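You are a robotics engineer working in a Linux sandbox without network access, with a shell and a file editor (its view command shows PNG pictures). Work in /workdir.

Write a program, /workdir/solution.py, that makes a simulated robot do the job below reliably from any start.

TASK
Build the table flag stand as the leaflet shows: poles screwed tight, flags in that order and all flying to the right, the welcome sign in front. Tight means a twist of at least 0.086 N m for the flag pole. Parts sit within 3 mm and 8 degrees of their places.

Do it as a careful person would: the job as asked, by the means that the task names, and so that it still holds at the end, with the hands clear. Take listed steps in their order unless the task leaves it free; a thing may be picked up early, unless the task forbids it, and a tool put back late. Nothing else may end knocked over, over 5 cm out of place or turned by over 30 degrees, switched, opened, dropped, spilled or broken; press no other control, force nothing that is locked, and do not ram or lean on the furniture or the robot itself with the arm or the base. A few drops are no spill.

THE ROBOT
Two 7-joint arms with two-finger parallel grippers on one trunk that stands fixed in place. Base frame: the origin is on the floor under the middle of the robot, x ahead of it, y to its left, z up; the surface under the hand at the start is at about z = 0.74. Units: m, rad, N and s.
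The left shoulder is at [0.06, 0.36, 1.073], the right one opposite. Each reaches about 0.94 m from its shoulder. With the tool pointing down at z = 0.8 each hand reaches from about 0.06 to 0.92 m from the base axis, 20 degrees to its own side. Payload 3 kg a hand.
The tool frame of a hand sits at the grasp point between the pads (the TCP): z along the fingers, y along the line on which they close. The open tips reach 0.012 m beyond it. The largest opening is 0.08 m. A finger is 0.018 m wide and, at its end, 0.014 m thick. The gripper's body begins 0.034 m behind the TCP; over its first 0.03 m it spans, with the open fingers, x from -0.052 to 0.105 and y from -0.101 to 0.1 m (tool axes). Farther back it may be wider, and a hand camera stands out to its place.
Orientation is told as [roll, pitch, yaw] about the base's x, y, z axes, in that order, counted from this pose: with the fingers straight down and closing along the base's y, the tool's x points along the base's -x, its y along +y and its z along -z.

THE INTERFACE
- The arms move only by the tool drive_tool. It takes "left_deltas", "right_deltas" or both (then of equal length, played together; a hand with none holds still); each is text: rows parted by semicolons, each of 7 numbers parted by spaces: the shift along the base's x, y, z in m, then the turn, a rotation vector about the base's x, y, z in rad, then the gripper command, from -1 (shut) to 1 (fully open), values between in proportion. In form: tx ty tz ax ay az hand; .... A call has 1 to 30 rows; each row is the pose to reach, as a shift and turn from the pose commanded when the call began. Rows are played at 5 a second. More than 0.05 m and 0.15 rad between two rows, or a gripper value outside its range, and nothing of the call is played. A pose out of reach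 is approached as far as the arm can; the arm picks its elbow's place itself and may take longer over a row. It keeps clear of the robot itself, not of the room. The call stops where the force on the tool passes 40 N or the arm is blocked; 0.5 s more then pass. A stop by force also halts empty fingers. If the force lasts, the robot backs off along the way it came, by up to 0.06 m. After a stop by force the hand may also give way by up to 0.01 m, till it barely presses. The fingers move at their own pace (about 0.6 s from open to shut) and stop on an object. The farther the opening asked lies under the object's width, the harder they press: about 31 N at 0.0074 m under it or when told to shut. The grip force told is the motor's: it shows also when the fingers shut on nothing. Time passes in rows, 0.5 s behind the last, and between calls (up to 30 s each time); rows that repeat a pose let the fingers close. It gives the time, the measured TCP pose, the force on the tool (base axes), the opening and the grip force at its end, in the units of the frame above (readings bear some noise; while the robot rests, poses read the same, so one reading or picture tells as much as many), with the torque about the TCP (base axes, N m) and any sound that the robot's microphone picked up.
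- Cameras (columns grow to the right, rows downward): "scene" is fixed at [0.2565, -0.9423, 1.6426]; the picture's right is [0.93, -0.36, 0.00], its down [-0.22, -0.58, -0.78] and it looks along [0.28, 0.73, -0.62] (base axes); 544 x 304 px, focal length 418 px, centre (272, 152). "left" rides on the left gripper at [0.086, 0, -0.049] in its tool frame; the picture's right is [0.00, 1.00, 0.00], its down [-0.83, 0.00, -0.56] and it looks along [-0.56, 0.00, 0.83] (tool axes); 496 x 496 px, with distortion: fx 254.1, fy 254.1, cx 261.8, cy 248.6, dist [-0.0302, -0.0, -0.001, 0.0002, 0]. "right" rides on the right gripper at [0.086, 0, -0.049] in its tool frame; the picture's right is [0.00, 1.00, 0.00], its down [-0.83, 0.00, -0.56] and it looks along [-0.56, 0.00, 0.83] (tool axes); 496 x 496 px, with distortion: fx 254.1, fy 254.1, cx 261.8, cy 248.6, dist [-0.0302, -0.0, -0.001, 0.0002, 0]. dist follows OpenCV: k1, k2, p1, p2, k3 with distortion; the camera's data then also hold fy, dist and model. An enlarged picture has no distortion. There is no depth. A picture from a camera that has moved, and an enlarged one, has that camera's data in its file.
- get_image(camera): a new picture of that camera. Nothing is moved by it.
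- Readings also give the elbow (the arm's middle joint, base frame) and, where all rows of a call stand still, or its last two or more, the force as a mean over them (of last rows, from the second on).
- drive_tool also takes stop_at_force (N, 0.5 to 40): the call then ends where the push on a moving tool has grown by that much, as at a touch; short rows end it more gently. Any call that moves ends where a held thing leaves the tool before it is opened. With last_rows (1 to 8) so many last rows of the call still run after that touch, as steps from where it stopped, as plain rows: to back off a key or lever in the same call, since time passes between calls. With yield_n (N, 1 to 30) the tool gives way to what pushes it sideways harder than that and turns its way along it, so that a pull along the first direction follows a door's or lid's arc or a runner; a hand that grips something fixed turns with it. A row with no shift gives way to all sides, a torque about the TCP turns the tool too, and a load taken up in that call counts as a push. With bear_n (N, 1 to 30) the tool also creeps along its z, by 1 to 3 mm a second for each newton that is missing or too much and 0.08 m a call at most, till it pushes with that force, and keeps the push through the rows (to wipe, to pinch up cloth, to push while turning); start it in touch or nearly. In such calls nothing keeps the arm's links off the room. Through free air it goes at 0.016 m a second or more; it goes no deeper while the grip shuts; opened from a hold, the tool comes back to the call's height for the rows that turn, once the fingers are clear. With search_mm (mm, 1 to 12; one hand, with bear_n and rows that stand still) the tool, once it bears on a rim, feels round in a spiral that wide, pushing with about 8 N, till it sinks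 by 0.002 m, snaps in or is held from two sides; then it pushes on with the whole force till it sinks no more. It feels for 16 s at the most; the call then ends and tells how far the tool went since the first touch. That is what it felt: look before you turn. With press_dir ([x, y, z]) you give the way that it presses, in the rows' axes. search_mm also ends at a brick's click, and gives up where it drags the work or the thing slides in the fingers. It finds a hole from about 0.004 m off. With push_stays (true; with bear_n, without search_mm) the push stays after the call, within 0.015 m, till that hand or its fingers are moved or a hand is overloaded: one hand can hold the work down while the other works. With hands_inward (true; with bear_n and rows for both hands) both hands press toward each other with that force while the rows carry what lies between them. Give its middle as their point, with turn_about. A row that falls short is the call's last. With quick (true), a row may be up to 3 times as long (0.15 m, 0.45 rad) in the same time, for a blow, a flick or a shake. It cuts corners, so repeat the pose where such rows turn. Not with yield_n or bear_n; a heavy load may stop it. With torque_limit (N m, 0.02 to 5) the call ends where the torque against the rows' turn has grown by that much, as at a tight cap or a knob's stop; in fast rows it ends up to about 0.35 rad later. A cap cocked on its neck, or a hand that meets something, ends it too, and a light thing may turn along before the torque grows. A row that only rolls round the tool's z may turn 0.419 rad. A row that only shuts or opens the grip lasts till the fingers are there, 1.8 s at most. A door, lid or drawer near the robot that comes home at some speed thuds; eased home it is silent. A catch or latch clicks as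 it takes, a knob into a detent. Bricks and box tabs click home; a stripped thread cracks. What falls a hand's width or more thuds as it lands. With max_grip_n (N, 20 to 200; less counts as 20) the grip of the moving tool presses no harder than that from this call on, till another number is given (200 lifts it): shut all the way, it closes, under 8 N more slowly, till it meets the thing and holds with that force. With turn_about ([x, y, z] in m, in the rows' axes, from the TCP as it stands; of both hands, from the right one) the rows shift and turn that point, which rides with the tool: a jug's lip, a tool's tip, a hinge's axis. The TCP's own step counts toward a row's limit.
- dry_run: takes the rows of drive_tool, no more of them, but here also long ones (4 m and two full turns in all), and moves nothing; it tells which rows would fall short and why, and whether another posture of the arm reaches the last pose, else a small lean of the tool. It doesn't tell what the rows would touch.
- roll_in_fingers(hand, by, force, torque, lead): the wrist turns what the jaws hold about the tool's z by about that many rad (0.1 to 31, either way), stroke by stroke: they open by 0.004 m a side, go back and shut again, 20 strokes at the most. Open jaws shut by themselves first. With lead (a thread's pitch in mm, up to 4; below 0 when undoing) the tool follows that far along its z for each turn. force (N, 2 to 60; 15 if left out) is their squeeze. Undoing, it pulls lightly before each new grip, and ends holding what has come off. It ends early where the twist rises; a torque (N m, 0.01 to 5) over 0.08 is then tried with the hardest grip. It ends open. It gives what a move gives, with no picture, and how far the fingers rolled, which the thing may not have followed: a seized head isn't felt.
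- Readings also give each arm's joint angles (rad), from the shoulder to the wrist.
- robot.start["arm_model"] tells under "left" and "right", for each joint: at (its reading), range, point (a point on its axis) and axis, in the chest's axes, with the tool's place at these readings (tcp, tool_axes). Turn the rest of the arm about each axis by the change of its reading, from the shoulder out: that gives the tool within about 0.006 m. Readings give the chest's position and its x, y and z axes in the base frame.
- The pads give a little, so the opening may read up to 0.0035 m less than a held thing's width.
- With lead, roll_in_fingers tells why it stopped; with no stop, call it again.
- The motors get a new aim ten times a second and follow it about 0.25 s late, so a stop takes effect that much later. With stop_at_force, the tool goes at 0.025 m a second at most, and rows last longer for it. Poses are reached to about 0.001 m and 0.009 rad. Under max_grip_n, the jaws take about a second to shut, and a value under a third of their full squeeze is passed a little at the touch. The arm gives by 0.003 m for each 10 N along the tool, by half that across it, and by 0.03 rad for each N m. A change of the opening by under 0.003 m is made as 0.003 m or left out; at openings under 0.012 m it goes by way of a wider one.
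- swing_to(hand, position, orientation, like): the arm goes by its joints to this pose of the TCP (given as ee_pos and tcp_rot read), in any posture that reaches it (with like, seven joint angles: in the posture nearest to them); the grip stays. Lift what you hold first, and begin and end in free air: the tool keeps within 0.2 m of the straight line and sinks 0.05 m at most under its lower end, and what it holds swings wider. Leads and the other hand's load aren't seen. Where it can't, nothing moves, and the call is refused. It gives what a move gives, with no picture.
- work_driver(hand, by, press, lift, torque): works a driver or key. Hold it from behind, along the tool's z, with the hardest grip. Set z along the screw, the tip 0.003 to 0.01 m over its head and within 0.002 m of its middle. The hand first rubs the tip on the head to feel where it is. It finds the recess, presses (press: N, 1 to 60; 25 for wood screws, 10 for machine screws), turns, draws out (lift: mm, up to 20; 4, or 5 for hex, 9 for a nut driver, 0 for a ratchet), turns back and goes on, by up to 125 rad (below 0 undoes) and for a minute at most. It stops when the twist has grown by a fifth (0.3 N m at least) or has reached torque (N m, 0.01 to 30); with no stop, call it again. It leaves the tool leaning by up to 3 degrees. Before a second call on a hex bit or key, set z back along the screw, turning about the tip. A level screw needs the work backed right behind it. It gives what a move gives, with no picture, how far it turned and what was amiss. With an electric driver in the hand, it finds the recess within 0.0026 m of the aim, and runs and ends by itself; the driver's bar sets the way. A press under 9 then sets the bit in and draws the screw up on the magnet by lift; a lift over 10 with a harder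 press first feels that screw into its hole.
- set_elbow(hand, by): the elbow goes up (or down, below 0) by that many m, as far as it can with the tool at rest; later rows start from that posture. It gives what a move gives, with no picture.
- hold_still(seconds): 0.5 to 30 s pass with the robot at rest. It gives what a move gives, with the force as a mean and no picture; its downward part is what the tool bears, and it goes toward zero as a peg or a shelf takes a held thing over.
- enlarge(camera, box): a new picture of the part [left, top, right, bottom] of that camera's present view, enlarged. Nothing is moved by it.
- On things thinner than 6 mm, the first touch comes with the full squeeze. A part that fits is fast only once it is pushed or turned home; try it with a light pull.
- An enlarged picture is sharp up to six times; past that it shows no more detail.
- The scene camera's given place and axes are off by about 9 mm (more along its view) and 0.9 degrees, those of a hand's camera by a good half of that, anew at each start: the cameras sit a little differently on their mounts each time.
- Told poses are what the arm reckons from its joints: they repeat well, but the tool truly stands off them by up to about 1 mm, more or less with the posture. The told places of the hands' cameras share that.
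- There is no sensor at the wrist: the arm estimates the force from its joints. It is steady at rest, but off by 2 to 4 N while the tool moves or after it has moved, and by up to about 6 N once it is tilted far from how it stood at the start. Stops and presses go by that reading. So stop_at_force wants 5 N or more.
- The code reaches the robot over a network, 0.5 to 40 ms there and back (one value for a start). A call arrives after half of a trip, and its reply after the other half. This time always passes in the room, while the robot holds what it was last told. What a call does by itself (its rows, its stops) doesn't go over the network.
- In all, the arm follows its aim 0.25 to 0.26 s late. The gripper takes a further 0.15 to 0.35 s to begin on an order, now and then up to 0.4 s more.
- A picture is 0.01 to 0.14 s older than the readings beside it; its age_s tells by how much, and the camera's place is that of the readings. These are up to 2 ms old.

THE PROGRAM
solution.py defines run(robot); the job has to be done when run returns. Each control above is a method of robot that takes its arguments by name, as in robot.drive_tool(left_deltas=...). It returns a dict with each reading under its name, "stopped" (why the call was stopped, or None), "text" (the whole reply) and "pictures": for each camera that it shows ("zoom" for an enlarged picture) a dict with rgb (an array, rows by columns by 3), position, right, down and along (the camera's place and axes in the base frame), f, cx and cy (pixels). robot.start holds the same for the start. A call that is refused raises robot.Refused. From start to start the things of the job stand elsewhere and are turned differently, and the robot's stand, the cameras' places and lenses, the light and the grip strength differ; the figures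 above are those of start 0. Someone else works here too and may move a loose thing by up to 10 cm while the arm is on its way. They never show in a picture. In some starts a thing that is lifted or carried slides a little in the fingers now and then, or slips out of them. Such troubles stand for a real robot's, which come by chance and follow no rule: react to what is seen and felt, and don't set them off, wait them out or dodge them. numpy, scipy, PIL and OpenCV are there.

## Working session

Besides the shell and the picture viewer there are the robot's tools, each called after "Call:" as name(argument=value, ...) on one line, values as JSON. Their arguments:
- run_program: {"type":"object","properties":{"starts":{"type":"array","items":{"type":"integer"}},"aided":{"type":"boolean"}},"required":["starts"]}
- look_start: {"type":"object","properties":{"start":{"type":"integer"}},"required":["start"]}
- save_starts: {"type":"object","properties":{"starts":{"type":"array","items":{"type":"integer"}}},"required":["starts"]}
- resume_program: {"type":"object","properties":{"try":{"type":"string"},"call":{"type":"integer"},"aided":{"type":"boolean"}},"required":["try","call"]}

Start 0 reads:
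clock: 0.0
left_ee_pos: [0.3473, 0.6657, 0.9903]
left_tcp_rot: [-0.002, 0.002, 0.0]
left_contact_force: [0.0, 0.0, 0.0]
left_wrist_torque: [0.0, 0.0, 0.0]
left_opening: 0.0802
left_grasp_force: 0.1
left_joint angles: [-0.833, -0.271, 0.017, 2.594, 0.007, 0.82, -0.82]
left_elbow: [0.0579, 0.355, 1.4003]
right_ee_pos: [0.6142, -0.1786, 1.0587]
right_tcp_rot: [0.0, 0.0, 0.0]
right_contact_force: [0.0, 0.0, 0.0]
right_wrist_torque: [0.0, 0.0, 0.0]
right_opening: 0.0802
right_grasp_force: 0.0
right_joint angles: [0.234, 0.117, 0.086, 1.955, -0.012, 1.072, 0.325]
right_elbow: [0.1743, -0.3261, 1.377]
chest position: [-0.0, 0.0001, 1.0731]
chest axes: [[1.0, 0.0, 0.0], [0.0, 1.0, 0.0], [0.0, 0.0, 1.0]]
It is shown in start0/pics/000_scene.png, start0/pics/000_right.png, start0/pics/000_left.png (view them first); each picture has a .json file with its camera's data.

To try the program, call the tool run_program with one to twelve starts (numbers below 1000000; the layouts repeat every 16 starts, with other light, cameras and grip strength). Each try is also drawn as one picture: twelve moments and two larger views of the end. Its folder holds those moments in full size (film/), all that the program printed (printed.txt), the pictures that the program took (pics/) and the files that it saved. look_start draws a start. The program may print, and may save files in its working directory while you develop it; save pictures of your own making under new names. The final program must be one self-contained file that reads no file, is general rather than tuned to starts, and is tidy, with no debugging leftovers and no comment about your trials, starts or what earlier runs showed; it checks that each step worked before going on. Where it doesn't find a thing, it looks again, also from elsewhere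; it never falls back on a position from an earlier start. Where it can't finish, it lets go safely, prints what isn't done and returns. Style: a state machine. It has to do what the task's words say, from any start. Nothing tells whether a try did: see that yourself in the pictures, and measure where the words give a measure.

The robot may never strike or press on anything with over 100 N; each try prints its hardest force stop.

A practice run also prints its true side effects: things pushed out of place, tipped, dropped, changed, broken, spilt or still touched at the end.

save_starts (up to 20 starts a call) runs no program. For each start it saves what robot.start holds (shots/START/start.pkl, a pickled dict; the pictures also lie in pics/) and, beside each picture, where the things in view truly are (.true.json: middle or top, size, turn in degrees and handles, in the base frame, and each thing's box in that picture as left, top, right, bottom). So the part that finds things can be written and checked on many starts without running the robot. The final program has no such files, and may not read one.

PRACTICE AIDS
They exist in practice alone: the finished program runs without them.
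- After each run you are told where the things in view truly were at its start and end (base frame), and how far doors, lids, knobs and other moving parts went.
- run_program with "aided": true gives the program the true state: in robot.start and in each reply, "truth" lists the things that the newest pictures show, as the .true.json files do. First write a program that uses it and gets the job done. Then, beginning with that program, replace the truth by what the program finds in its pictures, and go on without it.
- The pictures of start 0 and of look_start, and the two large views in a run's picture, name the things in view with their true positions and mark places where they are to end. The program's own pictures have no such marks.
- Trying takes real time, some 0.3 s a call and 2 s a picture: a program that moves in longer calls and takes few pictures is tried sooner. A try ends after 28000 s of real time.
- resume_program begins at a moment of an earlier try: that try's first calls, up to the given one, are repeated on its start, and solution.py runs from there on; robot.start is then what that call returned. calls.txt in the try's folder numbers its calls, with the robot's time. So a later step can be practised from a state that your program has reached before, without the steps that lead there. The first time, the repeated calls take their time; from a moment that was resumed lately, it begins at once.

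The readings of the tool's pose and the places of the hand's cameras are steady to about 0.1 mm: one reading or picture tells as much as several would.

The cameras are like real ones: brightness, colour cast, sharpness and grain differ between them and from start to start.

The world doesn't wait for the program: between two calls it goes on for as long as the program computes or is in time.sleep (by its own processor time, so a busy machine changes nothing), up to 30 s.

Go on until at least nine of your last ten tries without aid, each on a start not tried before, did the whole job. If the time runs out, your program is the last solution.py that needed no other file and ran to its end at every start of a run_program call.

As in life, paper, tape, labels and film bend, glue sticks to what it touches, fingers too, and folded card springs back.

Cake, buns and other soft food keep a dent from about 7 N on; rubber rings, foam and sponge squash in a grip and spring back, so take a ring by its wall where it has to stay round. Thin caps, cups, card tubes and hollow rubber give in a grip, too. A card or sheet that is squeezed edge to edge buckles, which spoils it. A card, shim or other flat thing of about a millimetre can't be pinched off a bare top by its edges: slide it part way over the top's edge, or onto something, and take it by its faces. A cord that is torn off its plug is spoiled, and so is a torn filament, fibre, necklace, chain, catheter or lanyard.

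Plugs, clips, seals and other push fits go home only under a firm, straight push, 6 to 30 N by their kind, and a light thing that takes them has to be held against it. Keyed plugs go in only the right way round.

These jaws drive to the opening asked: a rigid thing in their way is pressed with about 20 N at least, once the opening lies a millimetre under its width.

```bash
cd /workdir; ls -laR . | head -50; cat start0/pics/*.json; nproc; free -g; python3 -c "import cv2, scipy, numpy; print(cv2.__version__, scipy.__version__, numpy.__version__)"; python3 --version
```

```text
.:
total 16
drwxr-xr-x  4 agent agent 4096 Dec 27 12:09 .
drwxr-xr-x 22 root  root  4096 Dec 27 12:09 ..
drwxr-xr-x  2 agent agent 4096 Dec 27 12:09 pics
drwxr-xr-x  3 agent agent 4096 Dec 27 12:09 start0

./pics:
total 8
drwxr-xr-x 2 agent agent 4096 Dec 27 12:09 .
drwxr-xr-x 4 agent agent 4096 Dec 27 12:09 ..

./start0:
total 12
drwxr-xr-x 3 agent agent 4096 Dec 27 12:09 .
drwxr-xr-x 4 agent agent 4096 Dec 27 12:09 ..
drwxr-xr-x 2 agent agent 4096 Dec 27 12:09 pics

./start0/pics:
total 980
drwxr-xr-x 2 agent agent   4096 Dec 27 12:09 .
drwxr-xr-x 3 agent agent   4096 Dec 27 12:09 ..
-rw-r--r-- 1 agent agent    271 Jan  1  1970 000_left.json
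-rw-r--r-- 1 agent agent 342507 Jan  1  1970 000_left.png
-rw-r--r-- 1 agent agent    271 Jan  1  1970 000_right.json
-rw-r--r-- 1 agent agent 344378 Jan  1  1970 000_right.png
-rw-r--r-- 1 agent agent    197 Jan  1  1970 000_scene.json
-rw-r--r-- 1 agent agent 289308 Jan  1  1970 000_scene.png
{"position": [0.2608, 0.6654, 1.0396], "right": [-0.0003, 1.0, 0.0002], "down": [0.8286, 0.0001, 0.5598], "along": [0.5598, 0.0002, -0.8286], "f": 254.1, "cx": 261.8, "cy": 248.6, "fy": 254.1, "dist": [-0.0302, -0.0, -0.001, 0.0002, 0], "model": "radial", "age_s": 0.037}{"position": [0.5277, -0.1786, 1.1075], "right": [0.0003, 1.0, 0.0015], "down": [0.8279, -0.0011, 0.5608], "along": [0.5608, 0.001, -0.8279], "f": 254.1, "cx": 261.8, "cy": 248.6, "fy": 254.1, "dist": [-0.0302, -0.0, -0.001, 0.0002, 0], "model": "radial", "age_s": 0.043}{"position": [0.2565, -0.9423, 1.6426], "right": [0.9319, -0.3627, 0.0], "down": [-0.2249, -0.5777, -0.7846], "along": [0.2846, 0.7312, -0.62], "f": 417.6, "cx": 272.0, "cy": 152.0, "age_s": 0.077}2
               total        used        free      shared  buff/cache   available
Mem:               3           0           3           0           0           3
Swap:              0           0           0
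4.12.0 1.16.1 2.3.5
Python 3.13.15
```

View /workdir/start0/pics/000_scene.png

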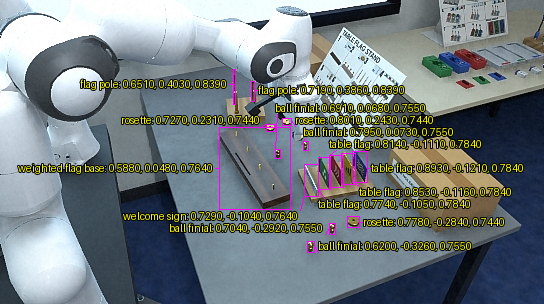

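View /workdir/start0/pics/000_right.png

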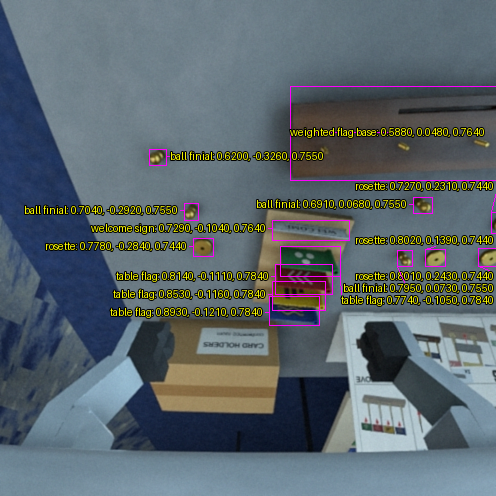

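View /workdir/start0/pics/000_left.png

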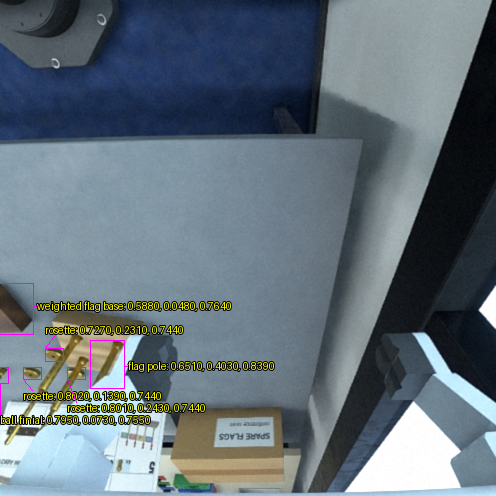

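Call:
save_starts(starts=[0,1,2,3,4,5,6,7,8,9,10,11,12,13,14,15])

```text
shots/0: start.pkl, pics/000_scene.true.json, pics/000_right.true.json, pics/000_left.true.json
shots/1: start.pkl, pics/000_scene.true.json, pics/000_right.true.json, pics/000_left.true.json
shots/2: start.pkl, pics/000_scene.true.json, pics/000_right.true.json, pics/000_left.true.json
shots/3: start.pkl, pics/000_scene.true.json, pics/000_right.true.json, pics/000_left.true.json
shots/4: start.pkl, pics/000_scene.true.json, pics/000_right.true.json, pics/000_left.true.json
shots/5: start.pkl, pics/000_scene.true.json, pics/000_right.true.json, pics/000_left.true.json
shots/6: start.pkl, pics/000_scene.true.json, pics/000_right.true.json, pics/000_left.true.json
shots/7: start.pkl, pics/000_scene.true.json, pics/000_right.true.json, pics/000_left.true.json
shots/8: start.pkl, pics/000_scene.true.json, pics/000_right.true.json, pics/000_left.true.json
shots/9: start.pkl, pics/000_scene.true.json, pics/000_right.true.json, pics/000_left.true.json
shots/10: start.pkl, pics/000_scene.true.json, pics/000_right.true.json, pics/000_left.true.json
shots/11: start.pkl, pics/000_scene.true.json, pics/000_right.true.json, pics/000_left.true.json
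shots/12: start.pkl, pics/000_scene.true.json, pics/000_right.true.json, pics/000_left.true.json
shots/13: start.pkl, pics/000_scene.true.json, pics/000_right.true.json, pics/000_left.true.json
shots/14: start.pkl, pics/000_scene.true.json, pics/000_right.true.json, pics/000_left.true.json
shots/15: start.pkl, pics/000_scene.true.json, pics/000_right.true.json, pics/000_left.true.json
```

Call:
look_start(start=1)

```text
clock: 0.0
left_ee_pos: [0.5416, 0.3087, 1.0962]
left_tcp_rot: [0.0, 0.0, 0.0]
left_contact_force: [0.0, 0.0, 0.0]
left_wrist_torque: [0.0, 0.0, 0.0]
left_opening: 0.08
left_grasp_force: 0.1
left_joint angles: [0.007, -0.209, 0.094, 2.238, 0.021, 1.112, 0.089]
left_elbow: [0.0748, 0.352, 1.3991]
right_ee_pos: [0.4054, -0.0647, 1.0817]
right_tcp_rot: [0.0, 0.0, 0.0]
right_contact_force: [0.0, 0.0, 0.0]
right_wrist_torque: [0.0, 0.0, 0.0]
right_opening: 0.08
right_grasp_force: 0.0
right_joint angles: [0.548, -0.29, 0.15, 2.354, 0.049, 1.075, 0.668]
right_elbow: [0.0428, -0.3562, 1.3991]
chest position: [-0.0, 0.0, 1.073]
chest axes: [[1.0, 0.0, 0.0], [0.0, 1.0, 0.0], [0.0, 0.0, 1.0]]
pictures: runs/002_start1/pics/000_scene.png, runs/002_start1/pics/000_right.png, runs/002_start1/pics/000_left.png
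```

```bash
cd /workdir; cat shots/0/pics/000_scene.true.json; echo; python3 -c "
import pickle
d=pickle.load(open('shots/0/start.pkl','rb'))
for k,v in d.items():
    if k=='pictures':
        for c,p in v.items(): print(c,{a:(b if a!='rgb' else b.shape) for a,b in p.items()})
    else: print(k,repr(v))
"
```

```text
{"time_s": 0.0, "things": [{"name": "weighted flag base", "centre": [0.588, 0.048, 0.764], "size": [0.38, 0.09, 0.049], "yaw": -87.0, "tilt": 0, "foot_top_z": [0.74, 0.789], "box": [219, 127, 290, 209]}, {"name": "rosette", "centre": [0.802, 0.139, 0.744], "size": [0.034, 0.034, 0.009], "yaw": 99.0, "tilt": 0, "foot_top_z": [0.74, 0.749]}, {"name": "table flag", "centre": [0.893, -0.121, 0.784], "size": [0.091, 0.012, 0.056], "yaw": -98.0, "tilt": 0, "foot_top_z": [0.756, 0.812], "box": [352, 151, 367, 182]}, {"name": "ball finial", "centre": [0.62, -0.326, 0.755], "size": [0.016, 0.016, 0.031], "yaw": 144.0, "tilt": 0, "foot_top_z": [0.74, 0.771], "box": [307, 241, 314, 252]}, {"name": "rosette", "centre": [0.727, 0.231, 0.744], "size": [0.034, 0.034, 0.009], "yaw": -109.0, "tilt": 0, "foot_top_z": [0.74, 0.749], "box": [266, 124, 275, 131]}, {"name": "table flag", "centre": [0.853, -0.116, 0.784], "size": [0.091, 0.012, 0.056], "yaw": -98.0, "tilt": 0, "foot_top_z": [0.756, 0.812], "box": [341, 153, 355, 184]}, {"name": "ball finial", "centre": [0.691, 0.068, 0.755], "size": [0.016, 0.016, 0.031], "yaw": 54.0, "tilt": 0, "foot_top_z": [0.74, 0.771], "box": [275, 149, 280, 158]}, {"name": "rosette", "centre": [0.801, 0.243, 0.744], "size": [0.034, 0.034, 0.009], "yaw": -117.0, "tilt": 0, "foot_top_z": [0.74, 0.749], "box": [282, 118, 291, 125]}, {"name": "table flag", "centre": [0.814, -0.111, 0.784], "size": [0.091, 0.012, 0.056], "yaw": -98.0, "tilt":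 0, "foot_top_z": [0.756, 0.812], "box": [329, 155, 343, 187]}, {"name": "ball finial", "centre": [0.795, 0.073, 0.755], "size": [0.016, 0.016, 0.031], "yaw": -69.0, "tilt": 0, "foot_top_z": [0.74, 0.771], "box": [303, 141, 308, 150]}, {"name": "rosette", "centre": [0.778, -0.284, 0.744], "size": [0.034, 0.034, 0.009], "yaw": 23.0, "tilt": 0, "foot_top_z": [0.74, 0.749], "box": [347, 216, 359, 227]}, {"name": "table flag", "centre": [0.774, -0.105, 0.784], "size": [0.091, 0.012, 0.056], "yaw": -98.0, "tilt": 0, "foot_top_z": [0.756, 0.812], "box": [318, 157, 330, 189]}, {"name": "ball finial", "centre": [0.704, -0.292, 0.755], "size": [0.016, 0.016, 0.031], "yaw": 58.0, "tilt": 0, "foot_top_z": [0.74, 0.771], "box": [329, 223, 335, 234]}, {"name": "welcome sign", "centre": [0.729, -0.104, 0.764], "size": [0.12, 0.003, 0.036], "yaw": -98.0, "tilt": 0, "foot_top_z": [0.746, 0.782], "box": [304, 164, 318, 196]}, {"name": "flag pole", "centre": [0.651, 0.403, 0.839], "size": [0.016, 0.016, 0.185], "yaw": 76.0, "tilt": 0, "foot_top_z": [0.746, 0.931], "box": [233, 69, 235, 104]}, {"name": "flag pole", "centre": [0.719, 0.386, 0.839], "size": [0.016, 0.016, 0.185], "yaw": 76.0, "tilt": 0, "foot_top_z": [0.746, 0.931], "box": [251, 81, 254, 101]}]}
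stopped None
text 'clock: 0.0\nleft_ee_pos: [0.3473, 0.6657, 0.9903]\nleft_tcp_rot: [-0.002, 0.002, 0.0]\nleft_contact_force: [0.0, 0.0, 0.0]\nleft_wrist_torque: [0.0, 0.0, 0.0]\nleft_opening: 0.0802\nleft_grasp_force: 0.1\nleft_joint angles: [-0.833, -0.271, 0.017, 2.594, 0.007, 0.82, -0.82]\nleft_elbow: [0.0579, 0.355, 1.4003]\nright_ee_pos: [0.6142, -0.1786, 1.0587]\nright_tcp_rot: [0.0, 0.0, 0.0]\nright_contact_force: [0.0, 0.0, 0.0]\nright_wrist_torque: [0.0, 0.0, 0.0]\nright_opening: 0.0802\nright_grasp_force: 0.0\nright_joint angles: [0.234, 0.117, 0.086, 1.955, -0.012, 1.072, 0.325]\nright_elbow: [0.1743, -0.3261, 1.377]\nchest position: [-0.0, 0.0001, 1.0731]\nchest axes: [[1.0, 0.0, 0.0], [0.0, 1.0, 0.0], [0.0, 0.0, 1.0]]'
clock 0.0
left_ee_pos [0.3473, 0.6657, 0.9903]
left_tcp_rot [-0.002, 0.002, 0.0]
left_contact_force [0.0, 0.0, 0.0]
left_wrist_torque [0.0, 0.0, 0.0]
left_opening 0.0802
left_grasp_force 0.1
left_joint angles [-0.833, -0.271, 0.017, 2.594, 0.007, 0.82, -0.82]
left_elbow [0.0579, 0.355, 1.4003]
right_ee_pos [0.6142, -0.1786, 1.0587]
right_tcp_rot [0.0, 0.0, 0.0]
right_contact_force [0.0, 0.0, 0.0]
right_wrist_torque [0.0, 0.0, 0.0]
right_opening 0.0802
right_grasp_force 0.0
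right_joint angles [0.234, 0.117, 0.086, 1.955, -0.012, 1.072, 0.325]
right_elbow [0.1743, -0.3261, 1.377]
chest position [-0.0, 0.0001, 1.0731]
chest axes [[1.0, 0.0, 0.0], [0.0, 1.0, 0.0], [0.0, 0.0, 1.0]]
scene {'position': array([ 0.2565, -0.9423,  1.6426]), 'right': array([ 0.9319, -0.3627,  0.    ]), 'down': array([-0.2249, -0.5777, -0.7846]), 'along': array([ 0.2846,  0.7312, -0.62  ]), 'f': 417.6, 'cx': 272.0, 'cy': 152.0, 'age_s': 0.077, 'rgb': (304, 544, 3)}
right {'position': array([ 0.5277, -0.1786,  1.1075]), 'right': array([3.0e-04, 1.0e+00, 1.5e-03]), 'down': array([ 0.8279, -0.0011,  0.5608]), 'along': array([ 0.5608,  0.001 , -0.8279]), 'f': 254.1, 'cx': 261.8, 'cy': 248.6, 'fy': 254.1, 'dist': array([-0.0302, -0.    , -0.001 ,  0.0002,  0.    ]), 'model': 'radial', 'age_s': 0.043, 'rgb': (496, 496, 3)}
left {'position': array([0.2608, 0.6654, 1.0396]), 'right': array([-3.e-04,  1.e+00,  2.e-04]), 'down': array([8.286e-01, 1.000e-04, 5.598e-01]), 'along': array([ 5.598e-01,  2.000e-04, -8.286e-01]), 'f': 254.1, 'cx': 261.8, 'cy': 248.6, 'fy': 254.1, 'dist': array([-0.0302, -0.    , -0.001 ,  0.0002,  0.    ]), 'model': 'radial', 'age_s': 0.037, 'rgb': (496, 496, 3)}
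arm_model {'left': {'at': [-0.83339, -0.2707, 0.01676, 2.59373, 0.00663, 0.8203, -0.821], 'range': [[-2.86234, 2.86234], [-1.72788, 1.72788], [-2.86234, 2.86234], [0.10472, 3.03687], [-2.86234, 2.86234], [-0.57596, 3.12414], [-3.64774, 2.07694]], 'point': [[0.06, 0.36, 0.0], [0.06, 0.36, 0.0], [0.0032, 0.2975, 0.3045], [0.0577, 0.3554, 0.3266], [0.2874, 0.6015, 0.1244], [0.2874, 0.6015, 0.1244], [0.3473, 0.6658, 0.0172]], 'axis': [[0.0, 0.0, -1.0], [-0.7402, 0.6724, 0.0], [0.1797, 0.1979, -0.9636], [-0.7292, 0.6843, 0.0045], [-0.4974, -0.5345, 0.6833], [-0.7323, 0.681, -0.0003], [0.0009, 0.0015, 1.0]], 'slides': [False, False, False, False, False, False, False], 'tcp': [0.3472, 0.6657, -0.0828], 'tool_axes': [[-1.0, -0.0007, 0.0009], [-0.0007, 1.0, -0.0015], [-0.0009, -0.0015, -1.0]]}, 'right': {'at': [0.2337, 0.11659, 0.0857, 1.95425, -0.01134, 1.07128, 0.32463], 'range': [[-2.86234, 2.86234], [-1.72788, 1.72788], [-2.86234, 2.86234], [0.10472, 3.03687], [-2.86234, 2.86234], [-0.57596, 3.12414], [-3.64774, 2.07694]], 'point': [[0.06, -0.36, 0.0], [0.06, -0.36, 0.0], [0.0958, -0.3515, 0.3139], [0.1735, -0.3257, 0.3043], [0.5308, -0.2066, 0.1927], [0.5308, -0.2066, 0.1927], [0.6142, -0.1786, 0.0857]], 'axis': [[0.0, 0.0, 1.0], [-0.2316, 0.9728, 0.0], [0.1132, 0.0269, 0.9932], [-0.3135, 0.9495, 0.01], [0.832, 0.2797, -0.4791], [-0.3187, 0.9479, -0.0001], [-0.0002, -0.0001, -1.0]], 'slides': [False, False, False, False, False, False, False], 'tcp': [0.6142, -0.1786, -0.0143], 'tool_axes': [[-1.0, 0.0002, 0.0002], [0.0002, 1.0, -0.0001], [-0.0002, -0.0001, -1.0]]}}
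```

```bash
cd /workdir; mkdir -p v; python3 -c "
from PIL import Image
for g in range(2):
    W=Image.new('RGB',(544*3,304*3))
    for i in range(8):
        W.paste(Image.open(f'shots/{g*8+i}/pics/000_scene.png'),(544*(i%3),304*(i//3)))
    W.save(f'v/scenes{g}.png')
"
```

```text
(no output)
```

View /workdir/v/scenes0.png

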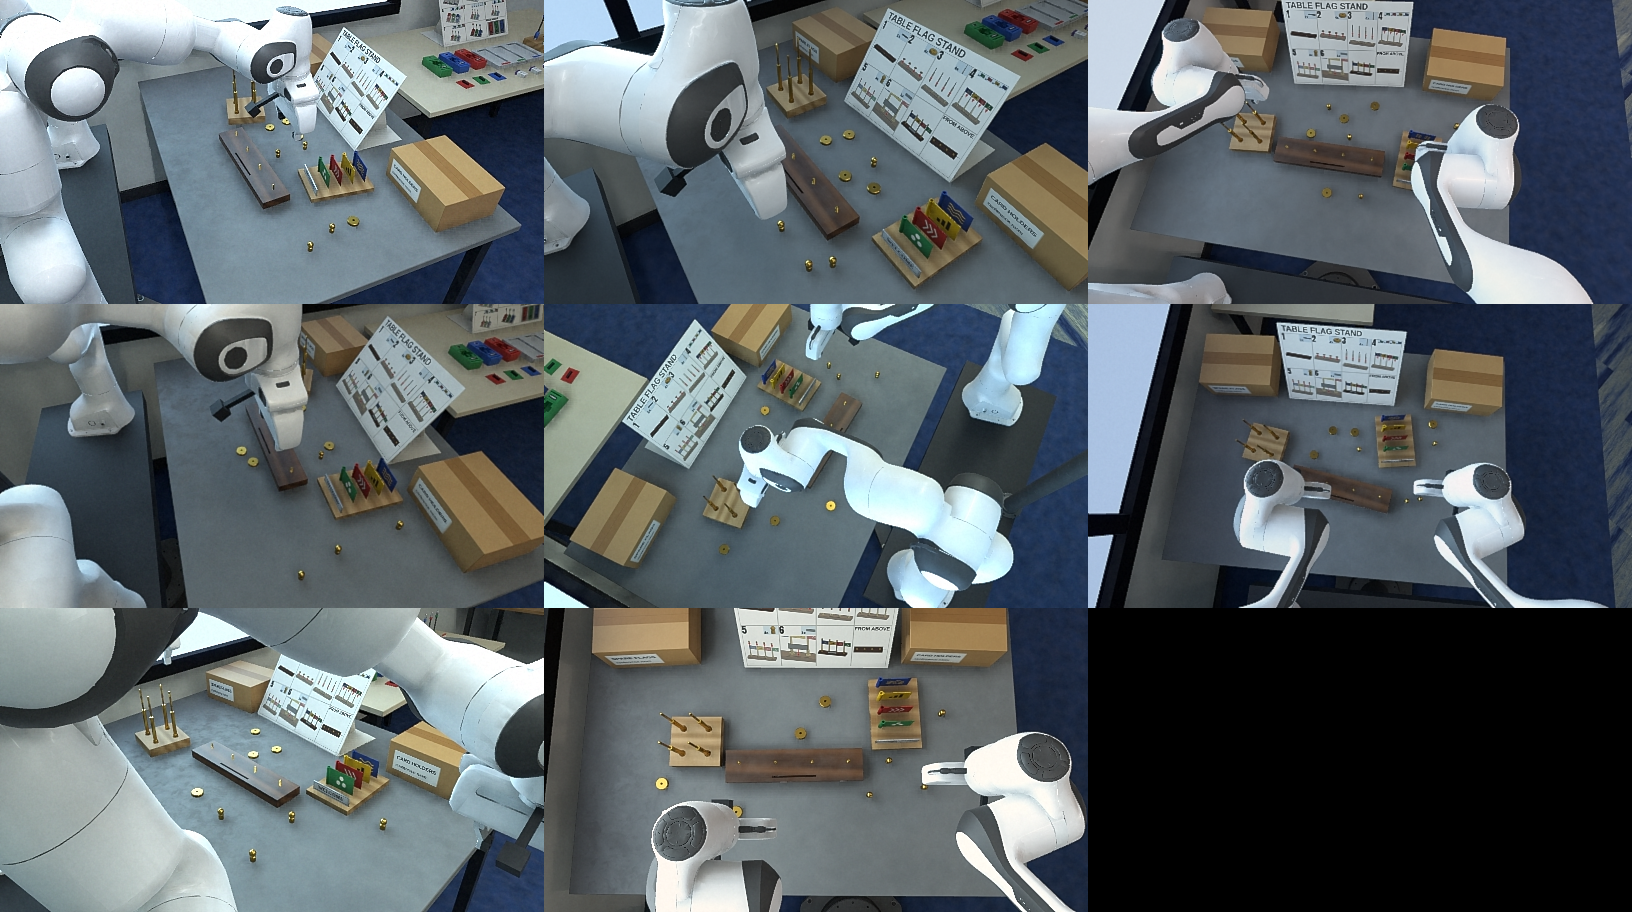

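View /workdir/v/scenes1.png

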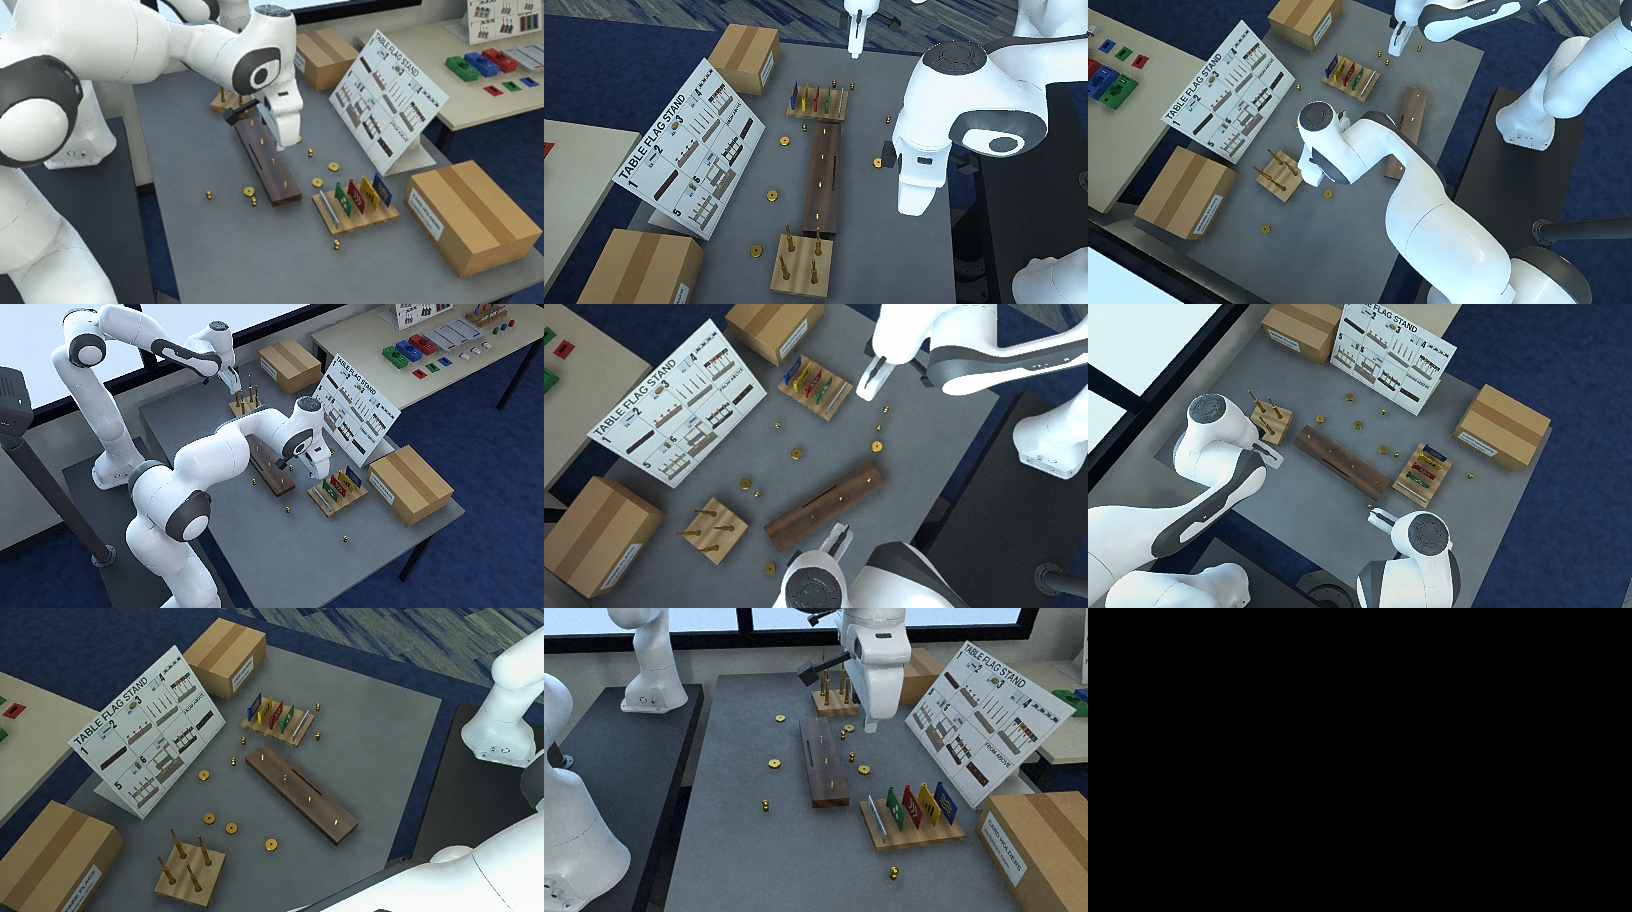

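```bash
cd /workdir; cat > tr.py <<'E'
import json,pickle,sys
def things(s):
    T={}
    for c in ['scene','left','right']:
        for t in json.load(open(f'shots/{s}/pics/000_{c}.true.json'))['things']:
            T[(t['name'],tuple(t['centre']))]=t
    return [T[k] for k in sorted(T)]
if __name__=='__main__':
  for s in range(16):
    d=pickle.load(open(f'shots/{s}/start.pkl','rb'))
    print('==',s,d['left_ee_pos'],d['right_ee_pos'],d['left_tcp_rot'],d['right_tcp_rot'],d['chest position'])
    by={}
    for t in things(s): by.setdefault(t['name'],[]).append(t)
    for n,l in by.items():
        print('  ',n,set(tuple(t['size']) for t in l),' '.join('(%.3f %.3f %.3f|%d)'%(*t['centre'],t['yaw']) for t in l))
E
python3 tr.py
```

```text
== 0 [0.3473, 0.6657, 0.9903] [0.6142, -0.1786, 1.0587] [-0.002, 0.002, 0.0] [0.0, 0.0, 0.0] [-0.0, 0.0001, 1.0731]
   ball finial {(0.016, 0.016, 0.031)} (0.620 -0.326 0.755|144) (0.691 0.068 0.755|54) (0.704 -0.292 0.755|58) (0.795 0.073 0.755|-69)
   flag pole {(0.016, 0.016, 0.185)} (0.651 0.403 0.839|76) (0.719 0.386 0.839|76)
   rosette {(0.034, 0.034, 0.009)} (0.727 0.231 0.744|-109) (0.778 -0.284 0.744|23) (0.801 0.243 0.744|-117) (0.802 0.139 0.744|99)
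   table flag {(0.091, 0.012, 0.056)} (0.774 -0.105 0.784|-98) (0.814 -0.111 0.784|-98) (0.853 -0.116 0.784|-98) (0.893 -0.121 0.784|-98)
   weighted flag base {(0.38, 0.09, 0.049)} (0.588 0.048 0.764|-87)
   welcome sign {(0.12, 0.003, 0.036)} (0.729 -0.104 0.764|-98)
== 1 [0.5416, 0.3087, 1.0962] [0.4054, -0.0647, 1.0817] [0.0, 0.0, 0.0] [0.0, 0.0, 0.0] [-0.0, 0.0, 1.073]
   ball finial {(0.016, 0.016, 0.031)} (0.498 0.045 0.755|-53) (0.500 -0.074 0.755|-2) (0.547 -0.095 0.755|-16) (0.802 0.086 0.755|179)
   flag pole {(0.016, 0.016, 0.185)} (0.740 0.482 0.839|89) (0.810 0.480 0.839|89)
   rosette {(0.034, 0.034, 0.009)} (0.715 0.095 0.744|-42) (0.747 0.233 0.744|34) (0.753 0.022 0.744|142) (0.815 0.216 0.744|-113)
   table flag {(0.091, 0.012, 0.056)} (0.722 -0.155 0.784|-89) (0.762 -0.155 0.784|-89) (0.802 -0.155 0.784|-89) (0.842 -0.154 0.784|-89)
   weighted flag base {(0.38, 0.09, 0.049)} (0.615 0.150 0.764|-90)
   welcome sign {(0.12, 0.003, 0.036)} (0.677 -0.161 0.764|-89)
== 2 [0.6291, 0.2949, 1.0063] [0.5121, -0.3124, 1.0208] [-0.002, 0.0, 0.002] [0.0, 0.0, 0.0] [0.0001, 0.0, 1.073]
   ball finial {(0.016, 0.016, 0.031)} (0.444 -0.080 0.755|151) (0.648 -0.007 0.755|20) (0.745 -0.381 0.755|-72) (0.756 0.088 0.755|100)
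   flag pole {(0.016, 0.016, 0.185)} (0.576 0.372 0.839|95) (0.646 0.378 0.839|95)
   rosette {(0.034, 0.034, 0.009)} (0.440 0.037 0.744|-108) (0.647 0.135 0.744|76) (0.721 0.026 0.744|-145) (0.789 -0.080 0.744|72)
   table flag {(0.091, 0.012, 0.056)} (0.557 -0.250 0.784|-94) (0.596 -0.253 0.784|-94) (0.636 -0.255 0.784|-94) (0.676 -0.258 0.784|-94)
   weighted flag base {(0.38, 0.09, 0.049)} (0.565 0.050 0.764|-90)
   welcome sign {(0.12, 0.003, 0.036)} (0.511 -0.252 0.764|-94)
== 3 [0.519, 0.2206, 0.995] [0.474, -0.2212, 1.0931] [0.0, 0.0, 0.002] [0.0, 0.0, 0.002] [-0.0002, -0.0002, 1.0729]
   ball finial {(0.016, 0.016, 0.031)} (0.491 -0.393 0.755|-67) (0.603 -0.361 0.755|157) (0.690 -0.054 0.755|-81) (0.789 -0.348 0.755|88)
   flag pole {(0.016, 0.016, 0.185)} (0.729 0.387 0.839|62) (0.791 0.354 0.839|62)
   rosette {(0.034, 0.034, 0.009)} (0.456 0.049 0.744|-82) (0.479 -0.007 0.744|-11) (0.719 0.189 0.744|124) (0.736 -0.018 0.744|-161)
   table flag {(0.091, 0.012, 0.056)} (0.705 -0.203 0.784|-92) (0.745 -0.204 0.784|-92) (0.785 -0.206 0.784|-92) (0.825 -0.207 0.784|-92)
   weighted flag base {(0.38, 0.09, 0.049)} (0.565 0.050 0.764|-90)
   welcome sign {(0.12, 0.003, 0.036)} (0.660 -0.206 0.764|-92)
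== 4 [0.5503, 0.348, 1.0388] [0.5976, -0.1029, 1.0842] [0.0, 0.0, 0.002] [-0.001, 0.0, -0.002] [-0.0001, -0.0001, 1.073]
   ball finial {(0.016, 0.016, 0.031)} (0.451 -0.266 0.755|25) (0.581 -0.193 0.755|134) (0.637 -0.221 0.755|-29) (0.731 -0.234 0.755|157)
   flag pole {(0.016, 0.016, 0.185)} (0.660 0.457 0.839|98) (0.729 0.466 0.839|98)
   rosette {(0.034, 0.034, 0.009)} (0.386 0.277 0.744|59) (0.534 0.409 0.744|35) (0.640 0.570 0.744|-47) (0.769 0.058 0.744|90)
   table flag {(0.091, 0.012, 0.056)} (0.700 -0.070 0.784|-94) (0.740 -0.073 0.784|-94) (0.780 -0.075 0.784|-94) (0.820 -0.078 0.784|-94)
   weighted flag base {(0.38, 0.09, 0.049)} (0.508 0.063 0.764|-94)
   welcome sign {(0.12, 0.003, 0.036)} (0.655 -0.073 0.764|-94)
== 5 [0.4938, 0.3103, 1.0255] [0.5274, -0.1112, 1.0107] [0.0, 0.0, 0.0] [-0.002, 0.0, 0.003] [-0.0002, 0.0001, 1.073]
   ball finial {(0.016, 0.016, 0.031)} (0.506 -0.045 0.755|150) (0.518 -0.094 0.755|101) (0.686 0.149 0.755|94) (0.736 -0.141 0.755|37)
   flag pole {(0.016, 0.016, 0.185)} (0.643 0.546 0.839|81) (0.712 0.534 0.839|81)
   rosette {(0.034, 0.034, 0.009)} (0.651 0.321 0.744|83) (0.755 0.259 0.744|58) (0.756 0.173 0.744|23) (0.816 -0.134 0.744|175)
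   table flag {(0.091, 0.012, 0.056)} (0.696 0.013 0.784|-81) (0.736 0.019 0.784|-81) (0.775 0.024 0.784|-81) (0.815 0.030 0.784|-81)
   weighted flag base {(0.38, 0.09, 0.049)} (0.529 0.207 0.764|-99)
   welcome sign {(0.12, 0.003, 0.036)} (0.653 0.001 0.764|-81)
== 6 [0.51, 0.4085, 1.0852] [0.431, -0.5567, 1.0502] [0.0, 0.0, 0.0] [0.0, 0.0, 0.002] [-0.0002, 0.0001, 1.0729]
   ball finial {(0.016, 0.016, 0.031)} (0.397 -0.081 0.755|82) (0.442 0.087 0.755|139) (0.559 -0.052 0.755|-135) (0.697 -0.233 0.755|-3)
   flag pole {(0.016, 0.016, 0.185)} (0.530 0.584 0.839|80) (0.599 0.572 0.839|80)
   rosette {(0.034, 0.034, 0.009)} (0.463 0.218 0.744|61) (0.713 0.257 0.744|-68) (0.790 0.227 0.744|175) (0.830 0.370 0.744|-90)
   table flag {(0.091, 0.012, 0.056)} (0.740 -0.065 0.784|-90) (0.780 -0.065 0.784|-90) (0.820 -0.065 0.784|-90) (0.860 -0.065 0.784|-90)
   weighted flag base {(0.38, 0.09, 0.049)} (0.615 0.200 0.764|-90)
   welcome sign {(0.12, 0.003, 0.036)} (0.695 -0.070 0.764|-90)
== 7 [0.4611, 0.3257, 1.044] [0.5633, -0.1562, 1.0284] [0.0, -0.002, 0.002] [0.0, 0.0, 0.002] [0.0, -0.0, 1.0729]
   ball finial {(0.016, 0.016, 0.031)} (0.543 0.006 0.755|44) (0.565 -0.147 0.755|-61) (0.638 -0.050 0.755|146) (0.777 -0.205 0.755|-171)
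   flag pole {(0.016, 0.016, 0.185)} (0.655 0.525 0.839|90) (0.725 0.525 0.839|90)
   rosette {(0.034, 0.034, 0.009)} (0.494 0.375 0.744|93) (0.572 0.587 0.744|-50) (0.718 0.198 0.744|-115) (0.813 0.128 0.744|60)
   table flag {(0.091, 0.012, 0.056)} (0.738 -0.067 0.784|-88) (0.778 -0.065 0.784|-88) (0.818 -0.064 0.784|-88) (0.858 -0.062 0.784|-88)
   weighted flag base {(0.38, 0.09, 0.049)} (0.623 0.214 0.764|-89)
   welcome sign {(0.12, 0.003, 0.036)} (0.693 -0.074 0.764|-88)
== 8 [0.53, 0.2372, 1.0288] [0.5024, -0.1282, 1.0603] [0.0, -0.002, 0.0] [0.0, 0.0, 0.002] [-0.0, 0.0001, 1.0731]
   ball finial {(0.016, 0.016, 0.031)} (0.361 0.008 0.755|-153) (0.475 -0.060 0.755|43) (0.629 -0.272 0.755|-147) (0.709 0.071 0.755|173)
   flag pole {(0.016, 0.016, 0.185)} (0.563 0.473 0.839|50) (0.617 0.429 0.839|50)
   rosette {(0.034, 0.034, 0.009)} (0.476 -0.011 0.744|-75) (0.680 -0.047 0.744|-122) (0.699 0.160 0.744|-140) (0.756 -0.003 0.744|-84)
   table flag {(0.091, 0.012, 0.056)} (0.701 -0.164 0.784|-92) (0.741 -0.165 0.784|-92) (0.781 -0.167 0.784|-92) (0.821 -0.168 0.784|-92)
   weighted flag base {(0.38, 0.09, 0.049)} (0.565 0.100 0.764|-90)
   welcome sign {(0.12, 0.003, 0.036)} (0.656 -0.168 0.764|-92)
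== 9 [0.4688, 0.277, 1.0716] [0.6014, -0.1677, 1.0355] [0.0, 0.0, 0.002] [0.0, 0.0, 0.0] [-0.0001, -0.0, 1.0732]
   ball finial {(0.016, 0.016, 0.031)} (0.464 -0.144 0.755|98) (0.604 -0.288 0.755|-162) (0.673 -0.291 0.755|56) (0.742 -0.061 0.755|-174)
   flag pole {(0.016, 0.016, 0.185)} (0.622 0.424 0.839|92) (0.692 0.426 0.839|92)
   rosette {(0.034, 0.034, 0.009)} (0.485 0.034 0.744|-149) (0.789 0.203 0.744|160) (0.790 0.370 0.744|-143) (0.798 -0.002 0.744|-10)
   table flag {(0.091, 0.012, 0.056)} (0.680 -0.181 0.784|-89) (0.720 -0.180 0.784|-89) (0.760 -0.180 0.784|-89) (0.800 -0.179 0.784|-89)
   weighted flag base {(0.38, 0.09, 0.049)} (0.648 0.109 0.764|-85)
   welcome sign {(0.12, 0.003, 0.036)} (0.635 -0.187 0.764|-89)
== 10 [0.5863, 0.1416, 1.0163] [0.5521, -0.3086, 1.0275] [0.0, 0.0, 0.0] [0.0, 0.0, 0.0] [0.0, 0.0002, 1.0728]
   ball finial {(0.016, 0.016, 0.031)} (0.527 -0.504 0.755|-1) (0.623 -0.383 0.755|-107) (0.669 -0.407 0.755|31) (0.898 -0.117 0.755|120)
   flag pole {(0.016, 0.016, 0.185)} (0.738 0.272 0.839|81) (0.807 0.261 0.839|81)
   rosette {(0.034, 0.034, 0.009)} (0.589 0.215 0.744|47) (0.717 -0.028 0.744|-71) (0.731 0.425 0.744|-57) (0.825 0.021 0.744|102)
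   table flag {(0.091, 0.012, 0.056)} (0.692 -0.245 0.784|-92) (0.732 -0.246 0.784|-92) (0.772 -0.248 0.784|-92) (0.812 -0.250 0.784|-92)
   weighted flag base {(0.38, 0.09, 0.049)} (0.423 -0.127 0.764|101)
   welcome sign {(0.12, 0.003, 0.036)} (0.647 -0.248 0.764|-92)
== 11 [0.5473, 0.3074, 1.0143] [0.5541, -0.2459, 1.0873] [0.0, -0.002, 0.0] [0.0, 0.0, 0.0] [-0.0001, 0.0001, 1.0732]
   ball finial {(0.016, 0.016, 0.031)} (0.475 -0.017 0.755|73) (0.522 -0.202 0.755|-57) (0.636 -0.424 0.755|104) (0.644 -0.038 0.755|-89)
   flag pole {(0.016, 0.016, 0.185)} (0.624 0.392 0.839|84) (0.693 0.385 0.839|84)
   rosette {(0.034, 0.034, 0.009)} (0.453 0.089 0.744|102) (0.664 0.102 0.744|152) (0.731 0.229 0.744|168) (0.846 -0.048 0.744|-87)
   table flag {(0.091, 0.012, 0.056)} (0.702 -0.233 0.784|-89) (0.742 -0.233 0.784|-89) (0.782 -0.232 0.784|-89) (0.822 -0.231 0.784|-89)
   weighted flag base {(0.38, 0.09, 0.049)} (0.560 0.063 0.764|-89)
   welcome sign {(0.12, 0.003, 0.036)} (0.657 -0.240 0.764|-89)
== 12 [0.4259, 0.3318, 1.0772] [0.5414, -0.1045, 1.0928] [0.001, 0.002, -0.002] [0.0, 0.0, 0.0] [0.0, -0.0001, 1.0729]
   ball finial {(0.016, 0.016, 0.031)} (0.489 -0.102 0.755|175) (0.503 -0.168 0.755|-25) (0.681 0.286 0.755|-149) (0.761 0.072 0.755|139)
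   flag pole {(0.016, 0.016, 0.185)} (0.684 0.479 0.839|87) (0.754 0.476 0.839|87)
   rosette {(0.034, 0.034, 0.009)} (0.462 -0.051 0.744|81) (0.521 0.441 0.744|65) (0.658 0.112 0.744|22) (0.734 0.279 0.744|-85)
   table flag {(0.091, 0.012, 0.056)} (0.699 -0.100 0.784|-90) (0.739 -0.100 0.784|-90) (0.779 -0.099 0.784|-90) (0.819 -0.099 0.784|-90)
   weighted flag base {(0.38, 0.09, 0.049)} (0.491 0.195 0.764|67)
   welcome sign {(0.12, 0.003, 0.036)} (0.654 -0.106 0.764|-90)
== 13 [0.4726, 0.4369, 1.0178] [0.4843, -0.0344, 1.0291] [0.0, 0.0, 0.002] [0.0, 0.0, 0.0] [-0.0, 0.0001, 1.0731]
   ball finial {(0.016, 0.016, 0.031)} (0.535 0.084 0.755|-11) (0.750 0.095 0.755|-85) (0.822 -0.178 0.755|-148)
   flag pole {(0.016, 0.016, 0.185)} (0.564 0.603 0.839|101) (0.577 0.535 0.839|101) (0.633 0.617 0.839|101)
   rosette {(0.034, 0.034, 0.009)} (0.725 0.423 0.744|137) (0.746 0.147 0.744|-1) (0.780 0.283 0.744|-136) (0.866 0.374 0.744|-171)
   table flag {(0.091, 0.012, 0.056)} (0.699 -0.016 0.784|-93) (0.739 -0.018 0.784|-93) (0.779 -0.020 0.784|-93) (0.819 -0.022 0.784|-93)
   weighted flag base {(0.38, 0.09, 0.049)} (0.618 0.259 0.764|-93)
   welcome sign {(0.12, 0.003, 0.036)} (0.653 -0.020 0.764|-93)
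== 14 [0.3134, 0.6946, 0.9975] [0.4116, -0.5893, 1.0926] [0.0, 0.0, 0.0] [0.0, 0.0, 0.0] [-0.0, 0.0, 1.0728]
   ball finial {(0.016, 0.016, 0.031)} (0.544 -0.121 0.755|-33) (0.592 -0.240 0.755|111) (0.741 0.082 0.755|-93) (0.752 -0.002 0.755|6)
   flag pole {(0.016, 0.016, 0.185)} (0.626 0.471 0.839|100) (0.694 0.484 0.839|100)
   rosette {(0.034, 0.034, 0.009)} (0.518 0.276 0.744|73) (0.639 0.281 0.744|38) (0.711 0.281 0.744|53) (0.802 0.161 0.744|115)
   table flag {(0.091, 0.012, 0.056)} (0.653 -0.124 0.784|-91) (0.693 -0.125 0.784|-91) (0.733 -0.125 0.784|-91) (0.773 -0.125 0.784|-91)
   weighted flag base {(0.38, 0.09, 0.049)} (0.517 0.092 0.764|-21)
   welcome sign {(0.12, 0.003, 0.036)} (0.608 -0.129 0.764|-91)
== 15 [0.6581, 0.1648, 1.0011] [0.5924, -0.3346, 1.0651] [0.0, 0.0, 0.0] [0.0, 0.0, 0.0] [-0.0002, 0.0001, 1.0731]
   ball finial {(0.016, 0.016, 0.031)} (0.409 -0.229 0.755|109) (0.648 0.051 0.755|39) (0.653 -0.063 0.755|-80) (0.659 -0.445 0.755|19)
   flag pole {(0.016, 0.016, 0.185)} (0.617 0.294 0.839|95) (0.687 0.299 0.839|95)
   rosette {(0.034, 0.034, 0.009)} (0.435 -0.058 0.744|-156) (0.461 0.186 0.744|135) (0.678 -0.111 0.744|-81) (0.679 0.103 0.744|169)
   table flag {(0.091, 0.012, 0.056)} (0.702 -0.302 0.784|-87) (0.742 -0.300 0.784|-87) (0.782 -0.298 0.784|-87) (0.822 -0.296 0.784|-87)
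   weighted flag base {(0.38, 0.09, 0.049)} (0.565 -0.050 0.764|-90)
   welcome sign {(0.12, 0.003, 0.036)} (0.657 -0.310 0.764|-87)
```

```bash
cd /workdir; cat > lib0.py <<'E'
import numpy as np, cv2, pickle, math
from scipy.spatial.transform import Rotation as Rot
R0=np.diag([-1.,1.,-1.])
def ori(roll=0,pitch=0,yaw=0):
    return Rot.from_euler('xyz',[roll,pitch,yaw]).as_matrix()@R0
class Bot:
    def __init__(s,robot):
        s.r=robot; s.last=robot.start
        s.p={h:np.array(robot.start[h+'_ee_pos']) for h in('left','right')}
        s.R={h:ori(*robot.start[h+'_tcp_rot']) for h in('left','right')}
        s.g={h:(robot.start[h+'_opening']/0.04-1) for h in('left','right')}
        s.g={h:min(1,v) for h,v in s.g.items()}
    def move(s,h,p=None,R=None,g=None,step=0.04,rstep=0.13,hold=0,**kw):
        p=s.p[h] if p is None else np.array(p,float); R=s.R[h] if R is None else R
        g=s.g[h] if g is None else g
        d=p-s.p[h]; w=Rot.from_matrix(R@s.R[h].T).as_rotvec()
        n=max(1,math.ceil(np.linalg.norm(d)/step),math.ceil(np.linalg.norm(w)/rstep))
        if n+hold>30:
            s.move(h,s.p[h]+d/2,Rot.from_rotvec(w/2).as_matrix()@s.R[h],g,step,rstep,**kw)
            return s.move(h,p,R,g,step,rstep,hold,**kw)
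        rows=[list(d*min(1,(i+1)/n))+list(w*min(1,(i+1)/n))+[g] for i in range(n+hold)]
        o=s.r.drive_tool(**{h+'_deltas':'; '.join(' '.join('%.5f'%v for v in r) for r in rows)},**kw)
        s.last=o; s.g[h]=g
        if o['stopped']:
            print('stopped',o['stopped']); s.p[h]=np.array(o[h+'_ee_pos']); s.R[h]=ori(*o[h+'_tcp_rot'])
        else: s.p[h]=p; s.R[h]=R
        return o
E
cat lib0.py > solution.py; cat >> solution.py <<'E'
def run(robot):
    b=Bot(robot)
    print(robot.start.get('truth'))
    o=b.move('left',[0.45,0.55,1.1])
    print(o['text']); print(o.keys()); print(o['pictures'].keys())
    o=b.move('right',[0.70,0.15,1.08],ori(0,-0.55,0))
    print(o['text'])
    o=robot.get_image(camera='right')
    print(o['text'])
    for box in ([130,120,390,380],[130,150,260,280],[260,150,390,280],[130,250,260,380],[260,250,390,380]):
        o=robot.enlarge(camera='right',box=box)
        print(o['text'],{a:(b if a!='rgb' else b.shape) for a,b in o['pictures']['zoom'].items()})
E

```

```text
(no output)
```

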